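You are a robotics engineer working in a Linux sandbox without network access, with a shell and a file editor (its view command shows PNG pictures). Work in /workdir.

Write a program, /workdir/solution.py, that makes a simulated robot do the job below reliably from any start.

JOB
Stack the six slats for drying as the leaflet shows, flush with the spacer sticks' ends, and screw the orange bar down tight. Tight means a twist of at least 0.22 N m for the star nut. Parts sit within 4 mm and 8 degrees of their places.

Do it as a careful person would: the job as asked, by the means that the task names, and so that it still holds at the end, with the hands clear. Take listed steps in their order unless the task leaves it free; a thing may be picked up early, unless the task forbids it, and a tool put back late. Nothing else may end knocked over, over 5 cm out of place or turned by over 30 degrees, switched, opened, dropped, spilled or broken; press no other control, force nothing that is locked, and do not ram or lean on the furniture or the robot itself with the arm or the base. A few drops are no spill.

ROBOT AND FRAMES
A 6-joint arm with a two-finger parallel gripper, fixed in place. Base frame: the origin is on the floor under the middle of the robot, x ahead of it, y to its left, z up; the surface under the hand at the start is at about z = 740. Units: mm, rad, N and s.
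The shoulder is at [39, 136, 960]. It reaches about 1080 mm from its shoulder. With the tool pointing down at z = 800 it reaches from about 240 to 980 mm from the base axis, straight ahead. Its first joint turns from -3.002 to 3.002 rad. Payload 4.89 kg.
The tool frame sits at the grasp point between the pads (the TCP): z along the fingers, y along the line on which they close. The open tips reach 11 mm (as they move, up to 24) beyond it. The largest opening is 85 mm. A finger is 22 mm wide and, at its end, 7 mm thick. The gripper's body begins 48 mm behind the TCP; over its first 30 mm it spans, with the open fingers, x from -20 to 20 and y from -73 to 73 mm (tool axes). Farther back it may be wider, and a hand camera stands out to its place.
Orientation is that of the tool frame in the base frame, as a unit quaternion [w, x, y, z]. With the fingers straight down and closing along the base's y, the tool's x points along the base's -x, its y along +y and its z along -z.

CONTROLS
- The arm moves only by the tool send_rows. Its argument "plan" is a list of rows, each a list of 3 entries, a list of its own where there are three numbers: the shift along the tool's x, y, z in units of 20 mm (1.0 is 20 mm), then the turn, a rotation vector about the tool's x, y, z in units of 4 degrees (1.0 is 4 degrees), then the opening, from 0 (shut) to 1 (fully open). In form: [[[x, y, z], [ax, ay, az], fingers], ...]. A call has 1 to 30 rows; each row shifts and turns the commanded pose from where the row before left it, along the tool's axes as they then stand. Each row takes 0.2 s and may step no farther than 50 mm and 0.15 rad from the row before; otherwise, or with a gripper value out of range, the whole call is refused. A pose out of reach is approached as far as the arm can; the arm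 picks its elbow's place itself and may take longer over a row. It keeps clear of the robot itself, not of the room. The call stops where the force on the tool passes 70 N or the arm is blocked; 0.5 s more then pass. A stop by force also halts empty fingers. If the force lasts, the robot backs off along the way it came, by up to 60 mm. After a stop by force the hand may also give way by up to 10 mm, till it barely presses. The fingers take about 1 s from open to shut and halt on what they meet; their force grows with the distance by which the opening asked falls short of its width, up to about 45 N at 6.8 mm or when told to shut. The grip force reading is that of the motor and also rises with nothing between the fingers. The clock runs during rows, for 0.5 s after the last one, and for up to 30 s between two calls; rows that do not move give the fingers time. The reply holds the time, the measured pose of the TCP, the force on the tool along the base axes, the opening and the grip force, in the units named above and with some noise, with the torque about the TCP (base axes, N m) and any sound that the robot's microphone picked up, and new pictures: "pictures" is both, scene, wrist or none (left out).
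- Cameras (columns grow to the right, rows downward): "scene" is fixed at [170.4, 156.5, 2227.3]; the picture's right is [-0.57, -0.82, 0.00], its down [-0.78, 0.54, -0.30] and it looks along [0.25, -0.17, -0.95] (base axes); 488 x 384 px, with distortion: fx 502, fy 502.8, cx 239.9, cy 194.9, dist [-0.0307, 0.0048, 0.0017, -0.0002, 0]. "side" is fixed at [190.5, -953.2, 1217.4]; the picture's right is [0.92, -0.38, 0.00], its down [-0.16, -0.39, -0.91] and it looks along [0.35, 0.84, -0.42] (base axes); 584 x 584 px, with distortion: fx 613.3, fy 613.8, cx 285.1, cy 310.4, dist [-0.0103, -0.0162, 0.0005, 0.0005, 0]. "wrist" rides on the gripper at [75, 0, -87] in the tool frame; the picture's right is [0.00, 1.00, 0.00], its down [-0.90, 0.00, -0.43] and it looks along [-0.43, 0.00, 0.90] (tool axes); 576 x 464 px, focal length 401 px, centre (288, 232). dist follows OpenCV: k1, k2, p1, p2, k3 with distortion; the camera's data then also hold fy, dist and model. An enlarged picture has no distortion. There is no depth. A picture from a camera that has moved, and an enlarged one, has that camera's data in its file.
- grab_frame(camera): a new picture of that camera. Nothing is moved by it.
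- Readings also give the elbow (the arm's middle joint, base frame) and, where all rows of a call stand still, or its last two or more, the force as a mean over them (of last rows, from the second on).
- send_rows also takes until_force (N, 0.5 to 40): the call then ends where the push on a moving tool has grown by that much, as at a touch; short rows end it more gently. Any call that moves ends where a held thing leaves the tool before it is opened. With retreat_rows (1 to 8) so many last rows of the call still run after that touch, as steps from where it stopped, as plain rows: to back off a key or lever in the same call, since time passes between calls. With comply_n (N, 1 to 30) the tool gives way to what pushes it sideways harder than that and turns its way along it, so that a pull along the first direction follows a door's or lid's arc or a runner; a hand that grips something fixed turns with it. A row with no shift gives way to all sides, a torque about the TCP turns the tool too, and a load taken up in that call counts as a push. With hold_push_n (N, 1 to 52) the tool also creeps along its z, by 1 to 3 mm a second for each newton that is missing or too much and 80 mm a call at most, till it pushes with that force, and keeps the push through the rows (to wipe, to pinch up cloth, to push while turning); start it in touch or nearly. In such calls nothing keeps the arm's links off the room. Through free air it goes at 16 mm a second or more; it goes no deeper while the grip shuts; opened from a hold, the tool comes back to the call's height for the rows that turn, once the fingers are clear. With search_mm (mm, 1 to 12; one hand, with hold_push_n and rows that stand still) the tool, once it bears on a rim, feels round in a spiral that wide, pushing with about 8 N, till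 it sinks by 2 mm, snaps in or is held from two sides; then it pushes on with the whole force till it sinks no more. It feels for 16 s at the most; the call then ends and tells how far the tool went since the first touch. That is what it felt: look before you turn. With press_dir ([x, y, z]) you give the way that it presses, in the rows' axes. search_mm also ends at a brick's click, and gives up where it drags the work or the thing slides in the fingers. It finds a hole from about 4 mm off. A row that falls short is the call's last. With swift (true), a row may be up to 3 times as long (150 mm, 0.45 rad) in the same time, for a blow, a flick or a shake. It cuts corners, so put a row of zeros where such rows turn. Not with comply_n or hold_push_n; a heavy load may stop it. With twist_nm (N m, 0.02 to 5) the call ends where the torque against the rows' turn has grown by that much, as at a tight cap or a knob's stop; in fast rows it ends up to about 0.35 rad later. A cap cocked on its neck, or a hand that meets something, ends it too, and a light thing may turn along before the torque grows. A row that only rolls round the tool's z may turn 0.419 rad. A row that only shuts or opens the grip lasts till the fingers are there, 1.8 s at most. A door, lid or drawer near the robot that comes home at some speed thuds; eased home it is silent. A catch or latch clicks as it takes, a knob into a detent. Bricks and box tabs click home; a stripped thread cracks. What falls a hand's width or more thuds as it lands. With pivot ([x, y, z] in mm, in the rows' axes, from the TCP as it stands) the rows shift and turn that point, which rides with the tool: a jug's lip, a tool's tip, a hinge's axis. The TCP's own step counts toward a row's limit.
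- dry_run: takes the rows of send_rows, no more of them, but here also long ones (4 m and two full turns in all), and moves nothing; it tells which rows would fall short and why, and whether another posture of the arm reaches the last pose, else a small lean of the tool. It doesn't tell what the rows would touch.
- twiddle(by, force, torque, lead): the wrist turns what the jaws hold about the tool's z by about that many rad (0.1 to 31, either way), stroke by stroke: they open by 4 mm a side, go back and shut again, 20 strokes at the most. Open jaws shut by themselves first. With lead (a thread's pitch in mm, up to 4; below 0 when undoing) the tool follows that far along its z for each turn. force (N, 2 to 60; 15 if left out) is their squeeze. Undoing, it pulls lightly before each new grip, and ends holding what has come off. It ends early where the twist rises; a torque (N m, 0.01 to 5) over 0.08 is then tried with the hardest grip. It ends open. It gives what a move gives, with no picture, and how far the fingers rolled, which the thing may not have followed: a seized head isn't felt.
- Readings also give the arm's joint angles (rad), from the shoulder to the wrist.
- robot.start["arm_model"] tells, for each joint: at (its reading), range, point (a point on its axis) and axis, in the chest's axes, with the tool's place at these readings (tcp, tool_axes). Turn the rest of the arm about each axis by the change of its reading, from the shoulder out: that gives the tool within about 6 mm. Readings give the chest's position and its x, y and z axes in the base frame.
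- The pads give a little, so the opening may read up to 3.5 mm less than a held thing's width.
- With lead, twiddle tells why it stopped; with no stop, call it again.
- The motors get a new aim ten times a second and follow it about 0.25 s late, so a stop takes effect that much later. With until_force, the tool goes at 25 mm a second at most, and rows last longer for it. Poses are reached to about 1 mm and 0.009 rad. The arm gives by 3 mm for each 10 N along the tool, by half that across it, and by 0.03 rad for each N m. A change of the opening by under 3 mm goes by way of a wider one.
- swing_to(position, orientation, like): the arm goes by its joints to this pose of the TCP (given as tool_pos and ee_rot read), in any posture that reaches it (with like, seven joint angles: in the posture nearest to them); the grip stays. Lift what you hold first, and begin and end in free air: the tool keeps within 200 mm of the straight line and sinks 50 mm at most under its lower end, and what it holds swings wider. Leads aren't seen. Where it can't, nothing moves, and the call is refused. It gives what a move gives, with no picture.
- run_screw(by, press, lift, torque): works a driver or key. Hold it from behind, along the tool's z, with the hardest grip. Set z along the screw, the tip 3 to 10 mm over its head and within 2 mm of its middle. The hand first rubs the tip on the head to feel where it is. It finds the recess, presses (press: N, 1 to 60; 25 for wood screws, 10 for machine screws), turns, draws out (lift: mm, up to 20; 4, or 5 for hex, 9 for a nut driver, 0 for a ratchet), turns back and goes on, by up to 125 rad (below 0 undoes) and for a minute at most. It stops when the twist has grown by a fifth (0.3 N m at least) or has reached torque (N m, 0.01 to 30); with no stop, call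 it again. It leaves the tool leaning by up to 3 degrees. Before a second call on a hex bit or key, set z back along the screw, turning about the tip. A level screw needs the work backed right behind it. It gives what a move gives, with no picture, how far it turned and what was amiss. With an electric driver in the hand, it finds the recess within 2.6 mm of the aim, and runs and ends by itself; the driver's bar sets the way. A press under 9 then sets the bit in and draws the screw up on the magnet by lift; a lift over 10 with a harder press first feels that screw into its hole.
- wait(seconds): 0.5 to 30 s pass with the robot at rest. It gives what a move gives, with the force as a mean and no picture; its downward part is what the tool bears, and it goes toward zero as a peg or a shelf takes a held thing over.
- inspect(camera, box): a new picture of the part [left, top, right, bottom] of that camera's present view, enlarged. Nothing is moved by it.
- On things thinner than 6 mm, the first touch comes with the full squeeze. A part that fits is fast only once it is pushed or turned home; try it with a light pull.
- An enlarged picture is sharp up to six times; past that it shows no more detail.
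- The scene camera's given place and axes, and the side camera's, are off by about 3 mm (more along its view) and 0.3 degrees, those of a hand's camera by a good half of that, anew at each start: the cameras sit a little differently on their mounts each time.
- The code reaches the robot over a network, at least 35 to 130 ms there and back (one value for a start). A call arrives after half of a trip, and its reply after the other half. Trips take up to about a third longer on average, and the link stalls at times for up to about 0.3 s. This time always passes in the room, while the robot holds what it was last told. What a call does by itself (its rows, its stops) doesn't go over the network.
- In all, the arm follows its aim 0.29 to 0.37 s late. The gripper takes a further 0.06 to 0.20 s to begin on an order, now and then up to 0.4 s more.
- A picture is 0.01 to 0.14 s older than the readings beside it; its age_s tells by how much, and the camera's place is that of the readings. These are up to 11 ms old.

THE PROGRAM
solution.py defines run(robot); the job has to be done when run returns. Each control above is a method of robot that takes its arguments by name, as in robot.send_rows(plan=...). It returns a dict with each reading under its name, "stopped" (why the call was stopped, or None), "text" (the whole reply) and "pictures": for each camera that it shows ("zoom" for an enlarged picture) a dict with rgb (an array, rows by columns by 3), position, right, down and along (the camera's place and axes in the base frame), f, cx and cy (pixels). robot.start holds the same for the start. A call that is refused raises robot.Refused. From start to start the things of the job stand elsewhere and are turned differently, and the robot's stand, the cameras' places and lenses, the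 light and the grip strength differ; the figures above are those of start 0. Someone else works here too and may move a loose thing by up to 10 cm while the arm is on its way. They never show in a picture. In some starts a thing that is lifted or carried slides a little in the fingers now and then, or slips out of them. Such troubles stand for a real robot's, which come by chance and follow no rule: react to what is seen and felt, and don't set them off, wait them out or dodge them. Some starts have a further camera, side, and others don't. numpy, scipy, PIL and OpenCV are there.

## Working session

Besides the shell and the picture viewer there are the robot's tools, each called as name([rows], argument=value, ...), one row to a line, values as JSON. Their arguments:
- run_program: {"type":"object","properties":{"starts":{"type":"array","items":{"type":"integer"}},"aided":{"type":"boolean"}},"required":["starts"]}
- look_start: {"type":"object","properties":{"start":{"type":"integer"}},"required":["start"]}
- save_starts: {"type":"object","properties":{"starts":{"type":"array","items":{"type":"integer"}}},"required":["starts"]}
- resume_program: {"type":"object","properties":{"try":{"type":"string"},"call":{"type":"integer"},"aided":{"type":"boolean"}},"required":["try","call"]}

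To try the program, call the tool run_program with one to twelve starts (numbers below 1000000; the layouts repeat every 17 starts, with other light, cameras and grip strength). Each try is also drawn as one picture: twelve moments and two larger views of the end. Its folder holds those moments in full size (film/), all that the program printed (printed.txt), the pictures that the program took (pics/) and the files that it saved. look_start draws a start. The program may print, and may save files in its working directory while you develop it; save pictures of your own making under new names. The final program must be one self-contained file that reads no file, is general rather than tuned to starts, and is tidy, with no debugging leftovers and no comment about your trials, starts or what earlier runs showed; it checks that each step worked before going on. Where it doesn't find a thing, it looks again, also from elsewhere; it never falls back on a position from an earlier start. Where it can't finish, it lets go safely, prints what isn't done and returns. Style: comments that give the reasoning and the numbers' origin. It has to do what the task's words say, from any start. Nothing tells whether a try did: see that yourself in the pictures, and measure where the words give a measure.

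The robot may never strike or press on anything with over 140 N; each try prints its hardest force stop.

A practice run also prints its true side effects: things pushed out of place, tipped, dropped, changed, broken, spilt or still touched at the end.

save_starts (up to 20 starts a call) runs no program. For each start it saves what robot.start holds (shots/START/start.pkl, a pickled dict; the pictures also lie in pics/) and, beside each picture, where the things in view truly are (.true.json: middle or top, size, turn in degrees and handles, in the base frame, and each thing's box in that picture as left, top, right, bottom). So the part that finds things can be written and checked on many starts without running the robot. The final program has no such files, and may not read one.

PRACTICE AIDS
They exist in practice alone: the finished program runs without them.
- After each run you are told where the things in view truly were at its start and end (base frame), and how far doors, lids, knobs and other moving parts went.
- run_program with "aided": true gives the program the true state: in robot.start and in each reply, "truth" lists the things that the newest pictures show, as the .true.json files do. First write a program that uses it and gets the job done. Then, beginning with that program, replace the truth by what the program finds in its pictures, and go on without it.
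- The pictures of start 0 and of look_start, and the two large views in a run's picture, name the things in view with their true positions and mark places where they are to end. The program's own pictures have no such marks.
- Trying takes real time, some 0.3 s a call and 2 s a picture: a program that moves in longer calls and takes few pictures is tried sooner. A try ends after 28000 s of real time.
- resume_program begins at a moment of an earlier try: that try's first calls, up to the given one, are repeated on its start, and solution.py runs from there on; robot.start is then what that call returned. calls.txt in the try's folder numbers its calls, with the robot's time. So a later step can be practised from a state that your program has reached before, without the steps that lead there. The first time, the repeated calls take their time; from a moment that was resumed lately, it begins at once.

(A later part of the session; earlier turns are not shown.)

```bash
        return (SHORTEST_SPAN + spare < span <= LONGEST_SPAN - spare
                and abs(last) < LAST_JOINT_RANGE)
''')
s=s.replace('''LAST_JOINT_RANGE = 2.95''','''SHORTEST_SPAN = 230.0           # nearer, the hand would come close to the upper arm
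LAST_JOINT_RANGE = 2.95''')
open(p,'w').write(s)
E
cat > src/d_job.py <<'E'


# ------------------------------------------------------------------------------------ grasps

class Side:
    """A face that a part may lie on. Its frame, given in the part's, has z up and y across the
    width that is gripped. The fingertips end floor mm over it.

    The lists hold the grasps to be tried: how far beyond the middle the part is held, as the
    camera sees it, the hand's skew to it and the hand's roll, both in degrees.
    """

    def __init__(self, frame, width, floor, backs=(0,), skews=(0,), rolls=(0,)):
        self.frame, self.width, self.floor = frame, width, floor
        self.backs, self.skews, self.rolls = backs, skews, rolls


Y_UP = turn(x=-np.pi / 2)
NUT_FLOOR = 7.0                 # the nut's knob begins 8 mm over its foot
# The upright side comes first, with the usual place to hold it. The stick's hole must stay clear
# of the palm (20 mm) and the rod (4 mm); the bar is held so that one of its holes is in view. A
# tumbled part is held high, so that it can be tipped over, and a tumbled nut by two lobes' tips.
SIDES = {
    SLAT: [Side(np.eye(4), 50, 2.5, (0, -20, 20, -60, 60), rolls=(0, -4, 4, -8, 8)),
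           Side(shift(0, -25, 7.5) @ Y_UP, 15, 34, (0, -40, 40), rolls=(0, -15, 15))],
    STICK: [Side(np.eye(4), 22, 2.5, (29, 0, -29, -48, 48), (0, -20, 20, -35, 35, -50, 50)),
            Side(shift(0, -11, 7) @ Y_UP, 14, 12, (0, -29, 29, -48, 48), (0, -25, 25, -45, 45))],
    BAR: [Side(np.eye(4), 28, 2.0, (-18, -27, -9, 20, -45, 45), rolls=(0, -4, 4, -8, 8))],
    NUT: [Side(np.eye(4), 33, NUT_FLOOR, skews=(0, -15, 15, 30)),
          Side(shift(0, -16.5, 15) @ Y_UP @ turn(z=np.pi / 2), 38, 5)]
    + [Side(shift(z=22) @ turn(x=np.pi) @ turn(z=np.radians(yaw)), 38, 2) for yaw in (30, 90, 150)]}
# By how much the place of the grasp may vary for a part that goes straight to the stack.
LEEWAY = {SLAT: 20, STICK: 0, BAR: 9, NUT: 0}


class Grasp:
    """A way to take a part, which is the tool's pose in the part's frame.

    The plain grasp is square to the upright part. Near the wall or at the end of the arm's reach
    the hand leans about its closing line (pitch) or across it (roll), or stands askew and lets
    the closing pads turn the part; such a part is put aside and then taken plainly.
    """

    def __init__(self, kind, side, floor, way, back, pitch, skew, roll, slack):
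        def pose(skew, roll):
            attitude = turn(z=skew) @ DOWN @ turn(y=pitch) @ turn(x=roll)
            tip, half = tip_reach(side.width), side.width / 2 + 7 + slack
            tips = apply(attitude, np.insert(rectangle(-11, 11, -half, half), 2, tip, 1))
            pad = apply(attitude, [0, 0, tip - 6])
            return side.frame @ way @ shift(back - pad[0], -pad[1], floor - tips[:, 2].min()) @ attitude

        self.side, self.tool = side, pose(skew, roll)
        # The pads square up a stick, but a nut may stay caught by its tips.
        self.swing = 0.0 if kind is NUT else skew
        self.held = inverse(pose(skew - self.swing, 0.0))
        across = 38.0 if kind is NUT else side.width / np.cos(skew) + 22 * abs(np.tan(skew))
        self.opening = across + 2 * slack
        off = abs(back - side.backs[0])
        self.plain = side is SIDES[kind][0] and pitch == skew == 0 and off <= LEEWAY[kind]
        # The hand's lean when the part is upright says how far a tumbled part is from done.
        turned = lean(inverse(self.held)) + 0.1 * abs(pitch) + 0.7 * abs(skew) + 2 * abs(roll)
        self.cost = np.degrees(turned) - slack + 0.25 * off + (0 if self.plain else 30)

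    def over(self, part, distance=0.0):
        """The tool's pose at that distance before the grasp, along the way it comes in."""
        return part.pose @ shift(*(distance * self.side.frame[:3, 2])) @ self.tool


@functools.lru_cache(maxsize=None)
def grasps(kind, raised=0.0):
    """The ways to take a part, the best first, with the upright grasps raised by so much."""
    found = []
    for side in SIDES[kind]:
        upright = side is SIDES[kind][0]
        ways = kind.ways if upright else (np.eye(4), turn(z=np.pi))
        pitches = (0, -12, 12, -22, 22, -32, 32, -42, 42)
        found += [Grasp(kind, side, side.floor + raised * upright, way, back, *np.radians(angles), slack)
                  for way in ways for back in side.backs for slack in (5, 3)
                  for angles in itertools.product(pitches, side.skews, side.rolls)]
    return sorted(found, key=lambda grasp: grasp.cost)


def set_down(held, most_lean):
    """The held part's pose on a place of the bench: upright, or as near to that as the hand can
    lean. A stick tips off its side at 33 degrees, a slat at 17; a nut may need a second round."""
    tool = inverse(held.pose)
    axis = np.cross(tool[:3, 2], [0, 0, -1]) + 1e-4 * tool[:3, 1]
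    part = Part(held.kind, turn(*(max(0.0, lean(tool) - most_lean) * axis / np.linalg.norm(axis))))
    return shift(*-part.middle()[:2], -part.points()[:, 2].min()) @ part.pose


# ------------------------------------------------------------------------------------- steps

class Step:
    """A part's place in the stack, and the part once it is there."""

    def __init__(self, kind, target, raised=0.0):
        self.kind, self.target, self.raised = kind, target, raised
        self.z = target[2, 3]
        self.part = None

    def is_met(self, part):
        """Whether the part sits well within the 4 mm and 8 degrees allowed."""
        turned = abs(wrap(heading(part.pose) - heading(self.target), self.kind.period))
        return (part.kind is self.kind and part.lies_at(self.z)
                and apart(part.pose, self.target) < 2.8
                and (turned < np.radians(4) or self.kind is NUT))


def leaflet_steps():
    steps = []
    for course in range(3):
        z = BEARER_TOP + course * COURSE
        steps += [Step(SLAT, flat(0, y, z)) for y in (SLAT_Y, -SLAT_Y)]
        if course < 2:
            # Beside the end wall the lowest stick is held 3 mm higher, for the knuckles' sake.
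            steps += [Step(STICK, flat(x, 0, z + SLAT.height, np.pi / 2),
                           3.0 if course == 0 and x < 0 else 0.0) for x in (-ROD_X, ROD_X)]
    z += SLAT.height
    steps.append(Step(BAR, flat(0, 0, z)))
    return steps + [Step(NUT, flat(x, 0, z + BAR.height)) for x in (-ROD_X, ROD_X)]


def upright(x, y, z, yaw=np.pi / 2):
    return flat(x, y, z, yaw) @ DOWN


# From 320 mm over the bench the hand camera sees about 580 x 600 mm, mostly ahead of itself.
SURVEY = [(-270, -195), (-290, 40), (0, -60), (380, 40), (450, -195), (90, -195)]
SURVEY_Z = BENCH + 320.0
STACK_SPACE = Box((-123, 123), (-67, 67), (BENCH, CARRY_Z))
# Shifts along and across a placed part, and turns, from which a look for it starts.
SEARCH_ON_STACK = {SLAT: ((0, 6, 12), (0, -5, 5, -10, 10), (0, -0.05, 0.05)),
                   STICK: ((0,), (0,), np.arange(-0.5, 0.51, 0.06)), BAR: ((0,), (0,), (0,))}
TIGHT = 0.35                    # N m: the 0.22 asked for, and a margin for the reading's noise


class Job:
    def __init__(self, robot):
        self.robot, self.hand = robot, Hand(robot)
        self.steps = leaflet_steps()
        self.room = []          # the wall and the leaflet
        self.loose = []
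        self.held = None        # with its pose in the tool's frame
        self.doubt = None       # a spot where things may not be as they were last seen
        self.shaken = False     # whether something may have fallen on the stack

    def parts(self):
        return self.loose + [step.part for step in self.steps if step.part]

    def fixtures(self):
        return self.room + JIG_SOLIDS + [PLATE]

    def solids(self, but=None):
        return self.fixtures() + [box for part in self.parts() if part is not but
                                  for box in part.boxes()]

    def missing(self, kind):
        return (sum(step.kind is kind for step in self.steps)
                - sum(part.kind is kind for part in self.parts()))

    # ------------------------------------------------------------------------------ travel

    def load_points(self, tool):
        return apply(tool @ self.held.pose, self.held.kind.points)

    def aloft(self, tool):
        """The pose, raised so that hand and load pass 15 mm over all that is on the bench."""
        lowest = apply(tool, hand_points(round(self.hand.width)))[:, 2].min()
        if self.held:
            lowest = min(lowest, self.load_points(tool)[:, 2].min())
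        top = max([ROD_TOP] + [part.points()[:, 2].max() for part in self.parts()])
        return shift(z=max(0.0, CARRY_Z - tool[2, 3], top + 15 - lowest)) @ tool

    def route(self, start, goal):
        """Poses from start to goal that keep hand and load clear of the wall and the leaflet:
        straight if that is free, else by way of points over the bench's open front part."""
        hand = self.hand

        def room_at(pose):
            room = hand.room(pose, hand.width, self.room)
            if self.held:
                room = min(room, clearance(self.load_points(pose), self.room))
            return room if abs(posture(hand.frame @ pose)[1]) < 3.0 else -1.0

        def over(pose, x, y):
            return shift(x - pose[0, 3], y - pose[1, 3]) @ pose

        def length(way):
            return sum(apart(a, b) + 20 for a, b in zip(way, way[1:]))

        spots = list(itertools.product((-300, -150, 0, 150, 300), (-150, -30, 70)))
        ways = [[start, goal]]
        ways += [[start, over(end, *spot), goal] for spot in spots for end in (start, goal)]
        ways += [[start, over(start, *a), over(goal, *b), goal] for a in spots for b in spots]
        needed = min(12.0, room_at(start) - 1, room_at(goal) - 1)
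        for way in sorted(ways, key=length):
            poses = [hand.within_reach(pose) for a, b in zip(way, way[1:])
                     for pose in hand.line(a, b, 36.0)]
            if all(room_at(pose) >= needed for pose in poses):
                return poses
        raise Setback("there is no free way for the hand")

    def rising(self):
        """The way up to carrying height: straight at first, then inward if reach demands it."""
        hand = self.hand
        top = self.aloft(hand.aim)
        if top[2, 3] < hand.aim[2, 3] + 2:
            return [hand.aim]
        clear = at_height(hand.aim, min(hand.aim[2, 3] + 40, top[2, 3]))
        return hand.line(hand.aim, clear, 14.0) + hand.line(clear, hand.within_reach(top), 30.0)

    def travel(self, goal):
        hand = self.hand
        up, above = self.rising(), hand.within_reach(self.aloft(goal))
        down = hand.line(above, goal, 30.0) if goal[2, 3] < above[2, 3] - 1 else []
        hand.trim = np.zeros(3)
        hand.follow(up + self.route(up[-1], above) + down)
        hand.shed_drift()

    def look_from(self, pose):
        self.hand.opening = 85.0
        self.travel(pose)
        return self.hand.look()

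    def look_round(self, spot):
        """Pictures of a spot from four sides, each from as near as the hand has room."""
        hand, views = self.hand, []
        offsets = sorted(itertools.product((-30, -75, -120, 20, 60), (0, -70, 70, -130, 130)),
                         key=lambda offset: np.hypot(offset[0] + 30, offset[1]))
        for yaw in np.array([0, 0.5, 1, -0.5]) * np.pi:
            poses = (self.aloft(flat(*spot[:2], CARRY_Z + 30, yaw) @ shift(*offset) @ DOWN)
                     for offset in offsets)
            pose = next((pose for pose in poses
                         if hand.reaches(pose) and hand.room(pose, 85, self.room) > 15), None)
            if pose is not None:
                views.append(self.look_from(pose))
        return views

    # ----------------------------------------------------------------------------- finding

    def find_jig(self):
        """Takes the bench frame from the jig. The arm may hide it from the scene camera, so
        that is asked again with the hand drawn back to either side."""
        hand = self.hand
        for place in (None, (300, -330), (330, 330), (520, -100)):
            hand.use_frame(np.eye(4))
            if place:
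                hand.move(upright(*place, SURVEY_Z + 40, 0.0))
            scene = View(self.robot.grab_frame(camera="scene")["pictures"]["scene"])
            frame, score = spot_jig(scene, SHOULDER)
            if score < 0.45:
                continue
            hand.use_frame(frame)
            view = self.look_from(upright(0, -60, SURVEY_Z))
            # The end wall, blue like the plate, draws the rough match up to 25 mm toward itself.
            rough, _ = spot_jig(view, apply(inverse(hand.frame), SHOULDER))
            frame, _, support = max((fit_jig([view], rough @ shift(x)) for x in (0, 8, 16, 24, -8)),
                                    key=lambda fit: fit[2])
            if support > 0.55:
                hand.use_frame(hand.frame @ frame)
                hand.grey = bench_grey(hand.view(hand.reply))
                return
        raise Setback("the jig is not to be seen")

    def survey_pictures(self, attempt):
        """The replies with pictures of the whole bench; each attempt is from other places."""
        nudge, replies = 25.0 * (attempt % 3), []
        for x, y in SURVEY:
            self.look_from(upright(x + nudge, y - nudge, SURVEY_Z))
            replies.append(self.hand.reply)
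        return replies

    def find_room(self, views):
        leaflet, clear = find_leaflet(views[1:4])
        if clear < 0.5:
            raise Setback("the leaflet is not to be seen")
        wall = find_wall(views[:2])
        self.room = leaflet + [Box((wall - 300, wall), (-1500, 1000), (0, 2500))]

    def calibrate(self, high):
        """Measures the jig and the hand camera's mounting, given to about 1.7 mm and 0.17
        degrees, closely enough for holes with 0.75 mm of play."""
        views = [high] + [self.look_from(upright(*pose)) for pose in (
            (0, -100, 920), (-45, 0, 960, 0.0), (0, -15, 940), (45, 0, 960, np.pi))]
        frame, mount, support = fit_jig(views, np.eye(4), (1.0,) * 3 + (0.002,) * 3)
        if support < 0.65:
            raise Setback("the jig's edges do not fit its model")
        self.hand.use_frame(self.hand.frame @ frame)
        self.hand.mount = self.hand.mount @ mount

    def prepare(self, attempt):
        self.room = []
        self.find_jig()
        replies = self.survey_pictures(attempt)
        views = [self.hand.view(reply) for reply in replies]
        self.find_room(views)
        self.calibrate(views[2])
        views = [self.hand.view(reply) for reply in replies]
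        self.find_room(views)
        self.find_loose(views, None)

    def survey(self, attempt):
        spot, self.doubt = self.doubt, None
        views = self.look_round(spot)
        self.find_loose([self.hand.view(reply) for reply in self.survey_pictures(attempt)] + views,
                        spot)

    def find_loose(self, views, near):
        """Checks the known loose parts against new pictures, and seeks those that are missing:
        first flat on the bench, then in any attitude. One that lies in its place counts as placed."""
        seen = [fit_part(views, part.kind, part.pose, part.freedom(), (), (4, 3, 2),
                         self.solids(but=part)) for part in self.loose]
        self.loose = [part for part in seen if part.support > 0.5]
        for kind in KINDS:
            if self.missing(kind):
                self.loose += find_lying(views, kind, self.missing(kind), self.solids())
        for kind in KINDS:
            while self.missing(kind) and self.seek(kind, views, near):
                pass
        for step in self.steps:
            if not step.part and all(lower.part for lower in self.steps if lower.z < step.z):
                step.part = next((part for part in self.loose if step.is_met(part)), None)
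                self.loose = [part for part in self.loose if part is not step.part]

    def seek(self, kind, views, near):
        """Searches the likely spots for a fallen part, and has a close look at the best two."""
        parts, fixtures, solids = self.parts(), self.fixtures(), self.solids()
        surpluses = [Surplus(view, kind, parts, fixtures) for view in views]
        guesses = [find_fallen(surpluses, spot, solids) for spot in likely_spots(surpluses, near, 4)]
        for guess in sorted(guesses, key=lambda part: -part.support)[:2]:
            closer = [Surplus(view, kind, parts, fixtures) for view in self.look_round(guess.middle())]
            part = find_fallen(closer + surpluses, guess.middle(), solids)
            if part.support > 0.45:
                self.loose.append(part.laid_at(BENCH) if part.lies_at(BENCH) else part)
                return True
        return False

    # ------------------------------------------------------------------------------ taking

    def best_grasp(self, part, raised=0.0):
        """The first grasp with 2 mm of room, or else the tight one with the most. Returns it
        after its rating, which is the lower the better."""
        hand = self.hand
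        others = self.solids(but=part)
        obstacles = others + part.boxes() + [Box((-900, 900), (-900, 900), (0, BENCH - 1))]
        best = (np.inf, None)
        for grasp in grasps(part.kind, raised):
            if grasp.cost >= best[0]:
                break
            tool = grasp.over(part)
            if (grasp.opening > 85 or (part.pose @ grasp.side.frame)[2, 2] < 0.5 or lean(tool) > 1.0
                    or not hand.reaches(tool) or not hand.reaches(shift(z=45) @ tool)):
                continue
            room = hand.room(tool, grasp.opening, obstacles)
            if room > 0:
                room = min(room, hand.room(tool, grasp.side.width, others),
                           hand.room(grasp.over(part, 28), grasp.opening, obstacles))
            if room > 0 and grasp.swing:
                pivot = shift(tool[0, 3], tool[1, 3])
                room = min([room] + [1 + clearance(apply(
                    pivot @ turn(z=share * grasp.swing) @ inverse(pivot), part.points()), others)
                    for share in (0.3, 0.6, 1.0)])
            rating = grasp.cost + 25 * max(0.0, 2 - room)
            if room > 0 and rating < best[0]:
                best = (rating, grasp)
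        return best

    def take(self, part, raised=0.0):
        """Looks at the part from 60 mm before the grasp, and takes it where it then lies."""
        hand, kind = self.hand, part.kind
        for _ in range(3):
            grasp = self.best_grasp(part, raised)[1]
            if not grasp:
                raise Setback(f"the fingers have no room at the {kind.name}")
            hand.opening = grasp.opening
            above = hand.within_reach(shift(z=32) @ grasp.over(part, 28))
            if apart(hand.aim, above) < 25 and abs(rotvec(inverse(hand.aim) @ above)).max() < 0.3:
                hand.move(above)
            else:
                self.travel(above)
            view, solids = hand.look(), self.solids(but=part)
            seen = fit_part([view], kind, part.pose, part.freedom(), (), (5, 3, 2), solids)
            if part.lies_at(BENCH):
                seen = best_of([fit_part([view], kind, part.pose, LYING, (20, 12, 6, 3), (3, 2),
                                         solids), seen])
            if seen.support < 0.45:
                self.loose.remove(part)
                raise Setback(f"the {kind.name} is not where it was")
            moved = seen.strays(part)
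            if part.freedom() is FALLEN:
                break           # one picture cannot better what four sides have shown
            part.pose = seen.pose
            if moved < 4:
                break
        tool = grasp.over(part)
        hand.move(grasp.over(part, 28), 16.0)
        hand.settle(grasp.over(part, 28), 0.8)
        if hand.feel(tool, 2.5, 6.0):
            raise Setback(f"the fingers met something at the {kind.name}")
        hand.settle(tool, 0.8)
        hand.grip(0.0)
        least, most = (29, 40) if kind is NUT else (grasp.side.width - 4.5, grasp.side.width + 2)
        if not least < hand.width < most:
            hand.grip(grasp.opening)
            raise Setback(f"the fingers did not close on the {kind.name}")
        self.loose.remove(part)
        self.held = Part(kind, shift(z=(inverse(hand.pose) @ tool)[2, 3]) @ grasp.held)
        return grasp

    def measure_held(self):
        """Finds where the part sits in the fingers, in which it may have slid."""
        hand, kind = self.hand, self.held.kind
        hand.look()
        view = View(hand.reply["pictures"]["wrist"], hand.frame @ hand.pose, hand.mount, hand.grey,
                    finger_boxes(hand.width))
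        best = fit_part([view], kind, self.held.pose, GRIPPED, (), (8, 5, 3, 2))
        if best.support < 0.85:
            starts = itertools.product((0,) if kind is SLAT else (0, -4, 4, -8, 8), (0, -4),
                                       (0, -0.12, 0.12))
            slid = best_of(fit_part([view], kind, self.held.pose @ shift(x, 0, z) @ turn(y=pitch),
                                    SLID, (), (10, 5, 3, 2)) for x, z, pitch in starts)
            # The freer fit always does a little better; only a clear gain shows a slide.
            if slid.support > best.support + 0.12:
                best = slid
        if best.support < 0.45 or not self.is_holding():
            raise Setback(f"the {kind.name} is not seen in the fingers")
        self.held = best

    def is_holding(self):
        """The thinnest part is 12 mm, and the pads give by up to 3.5 mm."""
        return self.held is not None and self.hand.width > 8.5

    def let_go(self):
        """Opens by 3.5 mm a side, and returns the part where it was let go."""
        part = Part(self.held.kind, self.hand.pose @ self.held.pose)
        self.hand.grip(self.hand.width + 7.5)
        self.held = None
        return part

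    def free_place(self):
        """The tool's pose that lays the held part on the nearest place where it has 30 mm of
        room, and where a plain grasp will reach it."""
        hand, solids = self.hand, self.solids()
        now = hand.pose @ self.held.pose
        places = sorted((flat(x, y, BENCH, yaw) for x in range(-360, 481, 30)
                         for y in range(-150, 121, 30)
                         for yaw in (heading(now), np.pi / 2, -np.pi / 2, 0.0, np.pi)),
                        key=lambda place: apart(place, now))
        # Leaning toward its camera, the hand would touch the bench with it at about 45 degrees.
        for most_lean in np.radians([50, 44, 38, 30]):
            down = set_down(self.held, most_lean) @ inverse(self.held.pose)
            if hand.room(flat(0, 0, BENCH + 5) @ down, hand.width, [BENCH_TOP]) < 3:
                continue
            for place in places:
                tool = place @ down
                if (hand.reaches(tool, 50) and hand.reaches(self.aloft(tool))
                        and hand.reaches(upright(*place[:2, 3], CARRY_Z), 50)
                        and clearance(self.load_points(tool), solids) > 30
                        and hand.room(tool, hand.width + 10, solids) > 10):
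                    return tool
        raise Setback(f"there is no free place for the {self.held.kind.name}")

    def lower_and_let_go(self, z):
        """Lowers the held part till it touches, at about this height of the tool. The fingers
        draw back along themselves, so that a tipped part slides off the lower one."""
        hand = self.hand
        if not hand.feel(at_height(hand.aim, z + 6), 2.5):
            hand.feel(at_height(hand.aim, z - 10))
        sunk = 1 - hand.room(hand.pose, hand.width + 7.5, [BENCH_TOP])
        if sunk > 0:
            hand.move(shift(z=sunk) @ hand.aim)
        part = self.let_go()
        hand.move(hand.aim @ shift(z=-25), 6.0)
        if part.lies_at(BENCH):
            self.loose.append(part.laid_at(BENCH))
        else:
            self.doubt = part.middle()

    def put_aside(self):
        tool = self.free_place()
        self.travel(shift(z=35) @ tool)
        self.lower_and_let_go(tool[2, 3])

    def plan_drag(self, part):
        """The shift that gives a hemmed-in part room for a grasp, with the tool's pose and the
        opening to press on its top: with both tips along it, or else with shut fingers."""
        hand, kind, others = self.hand, part.kind, self.solids(but=part)
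        points, middle = part.points(), part.middle()
        top = points[np.linalg.norm(points - middle, axis=1) < 35][:, 2].max()
        presses = [(flat(*middle[:2], top, heading(part.pose) + yaw) @ turn(y=pitch)
                    @ shift(z=tip_reach(width) + 11 * abs(np.tan(pitch))) @ DOWN, width)
                   for pitch in np.radians([0, -15, 15, -30, 30])
                   for width, yaw in ((60, np.pi / 2), (60, -np.pi / 2), (0, 0), (0, np.pi))
                   if not (width and kind is NUT)]
        touching = min(0.0, clearance(points, others)) - 1.5
        options = []
        for angle in heading(part.pose) + np.arange(16) * np.pi / 8:
            for distance in range(10, 171, 10):
                way = shift(distance * np.cos(angle), distance * np.sin(angle))
                if (clearance(apply(way, points), others) < touching
                        or apply(way, middle)[1] < min(middle[1], BENCH_Y[0] + 70)):
                    break
                room = max(hand.room(way @ grasp.over(part), grasp.opening, others)
                           for grasp in grasps(kind)[:6])
                if room > 2:
                    options.append((min(room, 8) - distance / 25, way))
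        for _, way in sorted(options, key=lambda option: -option[0])[:20]:
            for tool, width in presses:
                if all(hand.reaches(pose) and hand.room(pose, width, others) > 1
                       for pose in hand.line(shift(z=1) @ tool, shift(z=1) @ way @ tool, 15.0)):
                    return way, tool, width
        return None

    def drag(self, part, way, tool, width):
        """The pads grip better than the bench does, so a press of 12 N draws even the bar along."""
        hand = self.hand
        hand.opening, self.doubt = width, apply(way, part.middle())
        self.travel(shift(z=20) @ tool)
        if hand.feel(shift(z=-8) @ tool, 1.5):
            press = {"hold_push_n": 12, "press_dir": (-hand.aim[2, :3]).tolist()}
            hand.follow([], still=8, **press)
            hand.move(way @ hand.aim, 4.0, **press)
            part.pose = way @ part.pose
        hand.move(shift(z=20) @ hand.aim, 8.0)

    # ----------------------------------------------------------------------------- placing

    def plan_place(self, step):
        """The part's target, turned whichever of its equal ways suits the hand, and the gap
        over it at which the hand has room to open: 0 except beside the end wall."""
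        hand, solids = self.hand, self.solids()
        options = []
        for way in step.kind.ways:
            target = step.target @ way
            tool = target @ inverse(self.held.pose)
            if hand.reaches(at_height(tool, CARRY_Z)):
                last = posture(hand.frame @ tool)[1]
                gaps = (gap for gap in range(13)
                        if hand.room(shift(z=gap) @ tool, step.kind.grip + 7, solids) > 0.7)
                options += [(gap, abs(last), target) for gap in itertools.islice(gaps, 1)]
        if not options:
            raise Setback(f"the {step.kind.name} cannot be placed as it is held")
        gap, _, target = min(options, key=lambda option: option[:2])
        return target, gap

    def lay_slat(self, target):
        """Its ends are out of the camera's view, so the slat is lowered 12 mm short of its place
        and felt against the end wall, which is 3 mm past that place."""
        hand = self.hand
        tool = target @ inverse(self.held.pose)
        hand.move(shift(12, 0, hand.aim[2, 3] - tool[2, 3]) @ tool)
        if hand.feel(shift(12, 0, 9) @ tool, 3.5, 4.0):
            return False
        # A slat that has slid in the fingers touches early, and would rub on its way to the wall.
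        hand.feel(shift(12, 0, -4) @ tool)
        if hand.pose[2, 3] > tool[2, 3] + 2.5:
            return False
        tool = at_height(tool, hand.pose[2, 3])
        hand.settle(shift(12, 0, 4) @ tool)
        if not hand.feel(shift(-20, 0, 4) @ tool, 0.9):
            raise Setback("the slat did not reach the end wall")
        tool = shift(hand.pose[0, 3] + 2.7 - tool[0, 3]) @ tool
        hand.settle(shift(z=3) @ tool)
        return hand.feel(shift(z=-4) @ tool, 0.8)

    def thread(self, target, gap):
        """Lowers the held stick or bar over the rods, till it rests or hangs gap mm over its seat.

        The holes have 0.75 mm of play, about the arm's own error. So the hand yields to a rod's
        sideways push, and where the part catches, on a rod's top or its shank, the hand circles
        with a light press till it drops.
        """
        hand = self.hand
        seat = target[2, 3]
        end = seat + gap if gap else seat - 4

        def tool(z):
            return at_height(target, z) @ inverse(self.held.pose)

        foot, last_touch, stalls = ROD_TOP + 3, np.inf, 0
        hand.settle(tool(foot + 4), point=self.held.pose[:3, 3])
        hand.follow([], still=4)
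        free = hand.force
        while foot > end:
            ledge = max(z for z in (ROD_TOP, SHANK_TOP, end + 4, -np.inf) if z < foot + 2.9)
            near = foot < ledge + 3.1
            goal = max(end, ledge - 4 if near else max(foot - 15, ledge + 3))
            touched = hand.feel(tool(goal), 0.7 if near else 1.5, 3.0 if near else 5.0, still=3)
            foot = (hand.pose @ self.held.pose)[2, 3] if touched else goal
            if touched and foot < seat + gap + 1.6:
                break
            push = (hand.force - free) * [1, 1, 0]
            if np.linalg.norm(push) > (1.8 if touched else 1.0):
                # The arm gives by 0.15 mm for each N; a little more frees the hole's wall.
                hand.trim = hand.trim + np.clip(0.22 * push, -1, 1)
                hand.move(tool(foot))
            if touched:
                stalls, last_touch = stalls + 1 if foot > last_touch - 1.5 else 1, foot
                if stalls > 3 and foot < seat + gap + 6:
                    break       # it rests, having slid down in the fingers
                if stalls > 5:
                    return False
                radius = min(0.7 + 0.5 * stalls, 3.5 if foot > ROD_TOP - 3 else 2.2)
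                shares = np.arange(1, 25) / 24
                hand.follow([shift(*hand.trim) @ shift(
                    *(radius * np.sin(np.pi * share) * np.array([np.cos(angle), np.sin(angle)])))
                    @ tool(foot - min(1.4, 8 * share))
                    for share, angle in zip(shares, 6 * np.pi * shares + stalls)])
                hand.move(tool(foot - 0.7))
        return True

    def start_nut(self, target):
        """Sets the nut on the rod, whose plain tip goes 7 mm into it before the thread begins.
        The robot feels round in a spiral till the nut sinks, and pushes it home."""
        hand = self.hand
        tool = at_height(target, ROD_TOP) @ inverse(self.held.pose)
        hand.settle(shift(z=7) @ tool, point=self.held.pose[:3, 3])
        if not hand.feel(shift(z=-10) @ tool, 0.8):
            return False
        hand.rest(hold_push_n=8, search_mm=4)
        return ROD_TOP - 11 < (hand.pose @ self.held.pose)[2, 3] < ROD_TOP - 4.5

    def turn_nut(self, x, foot, yaw):
        """Centres the open fingers on a nut and turns it till it is tight; the thread is M8."""
        hand = self.hand
        hand.settle(upright(x, 0, foot + NUT_FLOOR + tip_reach(NUT.grip), yaw))
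        for _ in range(5):
            if "rose to the torque" in hand.twiddle(by=31, force=15, lead=1.25, torque=TIGHT):
                return
        raise Setback("the star nut does not come tight")

    def place(self, step):
        """Seats the held part. If it does not go home, it is lifted and measured again."""
        hand = self.hand
        for _ in range(3):
            target, _ = self.plan_place(step)
            self.travel(at_height(target @ inverse(self.held.pose), CARRY_Z))
            self.measure_held()
            target, gap = self.plan_place(step)
            seated = (self.lay_slat(target) if step.kind is SLAT else
                      self.start_nut(target) if step.kind is NUT else self.thread(target, gap))
            if seated and self.is_holding():
                break
        else:
            raise Setback(f"the {step.kind.name} does not go into its place")
        part = self.let_go()
        if step.kind is NUT:
            self.turn_nut(target[0, 3], part.pose[2, 3], heading(hand.aim @ DOWN))
        step.part = Part(step.kind, target)

    # ---------------------------------------------------------------------------- checking

    def reopen(self, step, part):
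        """Counts a step, and all those over it, as not done; part is where its part now is."""
        step.part = part
        for other in self.steps:
            if other.part and (other is step or other.z > step.z):
                self.loose.append(other.part)
                other.part = None

    def inspect(self, z, covered=False):
        """Looks along a course, from over its near end. A part that is out of its place counts
        as loose again; one that is not seen has to be sought, unless others cover it."""
        hand = self.hand
        course = [step for step in self.steps if step.part and step.z == z]
        kind = course[0].kind
        hand.follow(self.rising())
        yaw = np.round(heading(hand.aim @ DOWN) / (np.pi / 2)) * np.pi / 2
        view = self.look_from(flat(0, 0, max(CARRY_Z, z + 140), yaw)
                              @ shift(70 - kind.outline[:, 0].max()) @ DOWN)
        for step in course:
            solids = self.solids(but=step.part)
            seen = Part(kind, step.target, 0.0)
            for x, y, yaw in [(0, 0, 0), *itertools.product(*SEARCH_ON_STACK[kind])]:
                fit = fit_part([view], kind, step.target @ flat(x, y, 0, yaw),
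                               LYING if kind is SLAT else THREADED, (), (6, 4, 2, 2), solids)
                seen = fit if fit.support > seen.support + 0.05 else seen
                if seen.support > 0.65:
                    break
            if seen.support < (0.6 if covered else 0.4):
                if not covered:
                    self.reopen(step, None)
                    self.doubt = step.target[:3, 3]
            elif step.is_met(seen):
                step.part = seen
            else:
                self.reopen(step, seen)

    def inspect_after_fall(self):
        """A falling part can only have moved the two top courses, and none under a nut."""
        self.shaken = False
        for depth in (0, 1):
            placed = [step for step in self.steps if step.part]
            heights = sorted({step.z for step in placed}, reverse=True)
            if len(heights) > depth and placed[-1].kind is not NUT:
                self.inspect(heights[depth], covered=depth > 0)

    def check_nut(self, step):
        """Tries a nut's twist again, since the other nut draws the bar down under it; then feels
        for its top with shut fingers, as a nut that jammed on the thread is tight too."""
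        hand, x = self.hand, step.target[0, 3]
        top = step.z + NUT.height
        hand.follow(self.rising())
        hand.opening = 50.0
        self.travel(upright(x, 0, top + 45))
        view = hand.look()
        nut = best_of(fit_part([view], NUT, step.target @ turn(z=yaw), THREADED, (), (6, 4, 3, 2))
                      for yaw in np.arange(6) * NUT.period / 6)
        if nut.support < 0.35:
            step.part = None
            raise Setback("a star nut is not in its place")
        yaw = np.pi / 2 + wrap(heading(nut.pose) - np.pi / 2, NUT.period)
        hand.move(upright(x, 0, top + 35, yaw))
        self.turn_nut(x, step.z + 1, yaw)
        hand.move(at_height(hand.aim, top + 35), 14.0)
        hand.grip(0.0)
        hand.feel(at_height(hand.aim, top + tip_reach(0) - 5), 0.8)
        high = hand.pose[2, 3] - tip_reach(0) - top
        hand.move(at_height(hand.aim, top + 45))
        if abs(high) > 2.5:
            raise Setback("a star nut is tight, but not down on the bar")

    # --------------------------------------------------------------------------- the whole

    def advance(self, step):
        """One piece of work toward a step. Parts that lie astray come first, from the top down."""
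        astray = sorted((part for part in self.loose if not part.lies_at(BENCH)),
                        key=lambda part: -part.middle()[2])
        in_way = [part for part in astray if clearance(part.points(), [STACK_SPACE]) < 0]
        if self.shaken and not in_way:
            self.inspect_after_fall()
            return
        wanted = [part for part in self.loose if part.kind is step.kind]
        ready = [] if in_way else sorted((part for part in wanted if part not in astray),
                                         key=lambda part: self.best_grasp(part, step.raised)[0])
        for part in astray + ready:
            raised = step.raised if part in wanted else 0.0
            if self.best_grasp(part, raised)[1]:
                grasp = self.take(part, raised)
                if part in astray:
                    self.doubt = part.middle()      # it may have hidden or moved what is under it
                if grasp.plain and part in wanted and not self.shaken and in_way in ([], [part]):
                    self.place(step)
                    if step.kind is not NUT:
                        self.inspect(step.z)
                else:
                    self.put_aside()
                return
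        if not in_way + wanted:
            raise Setback(f"no {step.kind.name} is to be seen")
        self.make_room(in_way or wanted)

    def make_room(self, blocked):
        """For parts that no grasp fits: drags one clear, or else takes a neighbour away."""
        for part in blocked:
            plan = self.plan_drag(part)
            if plan:
                self.drag(part, *plan)
                return
        points = np.concatenate([part.points() for part in blocked])
        placed = [step for step in self.steps if step.part]
        if placed and placed[-1].kind is not NUT and clearance(points, [STACK_SPACE]) < 0:
            self.reopen(placed[-1], placed[-1].part)
        for part in sorted(self.loose, key=lambda part: clearance(points, part.boxes())):
            near = clearance(points, part.boxes()) < 40 or not part.lies_at(BENCH)
            if near and part not in blocked and self.best_grasp(part)[1]:
                self.take(part)
                self.put_aside()
                return
        raise Setback(f"the fingers have no room at the {blocked[0].kind.name}")

    def free_hand(self):
        """Lays down what the fingers still hold, and lifts the hand clear."""
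        if self.held:
            self.hand.follow([], still=3)
            if self.is_holding():
                self.put_aside()
            else:
                self.held, self.shaken = None, True
        self.hand.follow(self.rising())

    def work(self):
        """Goes on till the job is done, or till six setbacks in a row have brought no progress."""
        prepared, setbacks, most_done = False, 0, 0
        for _ in range(5 * len(self.steps)):
            try:
                if not prepared:
                    self.prepare(setbacks)
                    prepared = True
                self.free_hand()
                if self.doubt is not None:
                    self.survey(setbacks)
                to_do = [step for step in self.steps if not step.part]
                if len(self.steps) - len(to_do) > most_done:
                    setbacks, most_done = 0, len(self.steps) - len(to_do)
                if to_do:
                    self.advance(to_do[0])
                else:
                    for step in self.steps[-2:]:
                        self.check_nut(step)
                    self.look_from(upright(0, -100, SURVEY_Z))
                    return
            except (Setback, self.robot.Refused) as setback:
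                setbacks += 1
                if setbacks > 6:
                    raise
                print(f"Trying again: {setback}.")
                self.doubt = self.hand.pose[:3, 3] if prepared else None
        raise Setback("the parts do not stay in their places")

    def give_up(self):
        """Leaves the hand empty and clear; if no free place can be reached, the part is set down
        straight under it."""
        try:
            self.free_hand()
        except (Setback, self.robot.Refused):
            if self.is_holding():
                drop = self.load_points(self.hand.aim)[:, 2].min() - BENCH
                self.lower_and_let_go(self.hand.aim[2, 3] - drop)
            self.held = None
            self.hand.follow(self.rising())


def run(robot):
    job = Job(robot)
    try:
        job.work()
        print("Done: the slats are stacked and both star nuts are tight.")
    except (Setback, robot.Refused) as trouble:
        left = ", ".join(step.kind.name for step in job.steps if not step.part)
        print(f"Not finished: {trouble}. Still to do: {left or 'the check of the star nuts'}.")
        with contextlib.suppress(Setback, robot.Refused):
            job.give_up()
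E
sed -i 's/^import functools/import contextlib\nimport functools/' src/a_geom.py
python3 - <<'E'
p='/workdir/dev/tail.py'; s=open(p).read()
s=s.replace("for _n in ('do','free_hand','prepare','place','put_aside')","for _n in ('advance','free_hand','prepare','place','put_aside','survey','work')")
s=s.replace("_wrap(Job,'inspect',lambda s,r,st:[","_wrap(Job,'inspect',lambda s,r,z,**k:[").replace("o.target[2,3]==st.target[2,3]","o.z==z")
s=s.replace("_wrap(Job,'check_nut',lambda s,r,*a:_log('NUT high',round(r,1)))","""_wrap(Job,'check_nut',lambda s,r,*a:_log('NUT ok'))
_wrap(Job,'reopen',lambda s,r,st,p:_log('REOPEN',st.kind.name,st.z,_six(p.pose) if p else None))
_wrap(Job,'drag',lambda s,r,p,w,t,o:_log('DRAG',p.kind.name,_six(p.pose),w[:2,3],o,'call',len(_REC)-1))
_wrap(Job,'seek',lambda s,r,k,*a:_log('SEEK',k.name,r,*((_six(s.loose[-1].pose),round(s.loose[-1].support,2),_truth(k,s.loose[-1].pose)) if r else ()),'call',len(_REC)-1))
def _sd(s):
    e=inverse(s.aim)@s.pose
    if abs(e[:3,3]).max()>3.5 or abs(rotvec(e)).max()>.02: _log('  drift',_six(e))
    _osd(s)
_osd=Hand.shed_drift; Hand.shed_drift=_sd""")
s=s.replace("_wrap(Hand,'feel_for_hole',lambda s,r:_log('    search',_six(s.pose@_G['job'].held.pose),s.reply['stopped']))","_wrap(Job,'start_nut',lambda s,r,*a:_log('    search',r,_six(s.hand.pose@s.held.pose),s.hand.reply['stopped']))")
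s=s.replace("{p.pose[2,3]:.0f};{p.support:.2f})\" for p in s.loose","{p.pose[2,3]:.0f};{p.support:.2f})\" for p in s.loose")
open(p,'w').write(s)
p='/workdir/dev/calls.py'; s=open(p).read(); open(p,'w').write(s.replace('tilt(T)','lean(T)'))
E
sh dev/build.sh; cat dev/t4.py; ls dev/*.pkl; sed -n 1,40p dev/t8.py | cut -c1-220
```

```text
1848 solution.py
exec(open('/workdir/dev/load.py').read())
CAL=pickle.load(open('/workdir/dev/cal.pkl','rb'))
NAME={SLAT:'fresh sawn slat',STICK:'spacer stick',BAR:'press bar',NUT:'star nut'}; CNT={SLAT:6,STICK:4,BAR:1,NUT:2}
def bench_grey(v):
    xs,ys=np.meshgrid(np.arange(-300,300,5.),np.arange(-200,150,5.)); g=np.stack([xs,ys,xs*0+740],-1)
    w=sample(v.warm,v.project(g))[v.sees(g)]; w=w[np.abs(w)<0.2]; return np.median(w)
if __name__=='__main__':
  for i in CAL:
    D=pickle.load(open(f'/workdir/runs/009_start{i}/S.pkl','rb')); S={s['tag']:s for s in D['S']}
    f,m=CAL[i]; t=time.time(); g=bench_grey(mkview(S['b0'],f,m))
    V=[mkview(S[k],f,m,g) for k in ('b0','s0','s1','s2','s3','s4')]
    print('start',i,round(g,2))
    for kind in KINDS:
        T=[inverse(f)@flat(*t['centre'][:2],740,np.radians(t.get('yaw',0))) for t in D['T'] if t['name']==NAME[kind]]
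        out=[]
        for p in find_parts(V,kind,CNT[kind],JIG_SOLIDS+[PLATE]):
            b=min(T,key=lambda x:apart(x,p.pose)); e=apart(b,p.pose)
            out.append(f"{p.support:.2f}:"+(f"{e:.1f},{np.degrees(wrap(heading(b)-heading(p.pose),kind.period)):.0f}" if e<15 else f"X({p.pose[0,3]:.0f},{p.pose[1,3]:.0f})"))
        print('  ',kind.name[:6],len(T),' '.join(out))
    print('   t',round(time.time()-t,1))
dev/cal.pkl
dev/layouts.pkl
exec(open('/workdir/dev/load.py').read())
rec,h=loadrun('011_start9'); ims=[]
for c in (472,644):
    v=handview(h,rec[c][2]); g=grasps(NUT,7.0)[0]
    p=fit_part([v],NUT,g.held,(5,.5,.02,1e-4,1e-4,.01),(),(8,5,3,2.5)); print(p.support,(inverse(g.held)@p.pose)[:3,3])
    ims.append(crop(draw(v,[(np.concatenate([NUT.edges,NUT.holes]),p.pose)],4),v.project(apply(p.pose,[0,0,15]))*4,700,600))
cv2.imwrite('/workdir/dev/a.png',np.hstack(ims))
```

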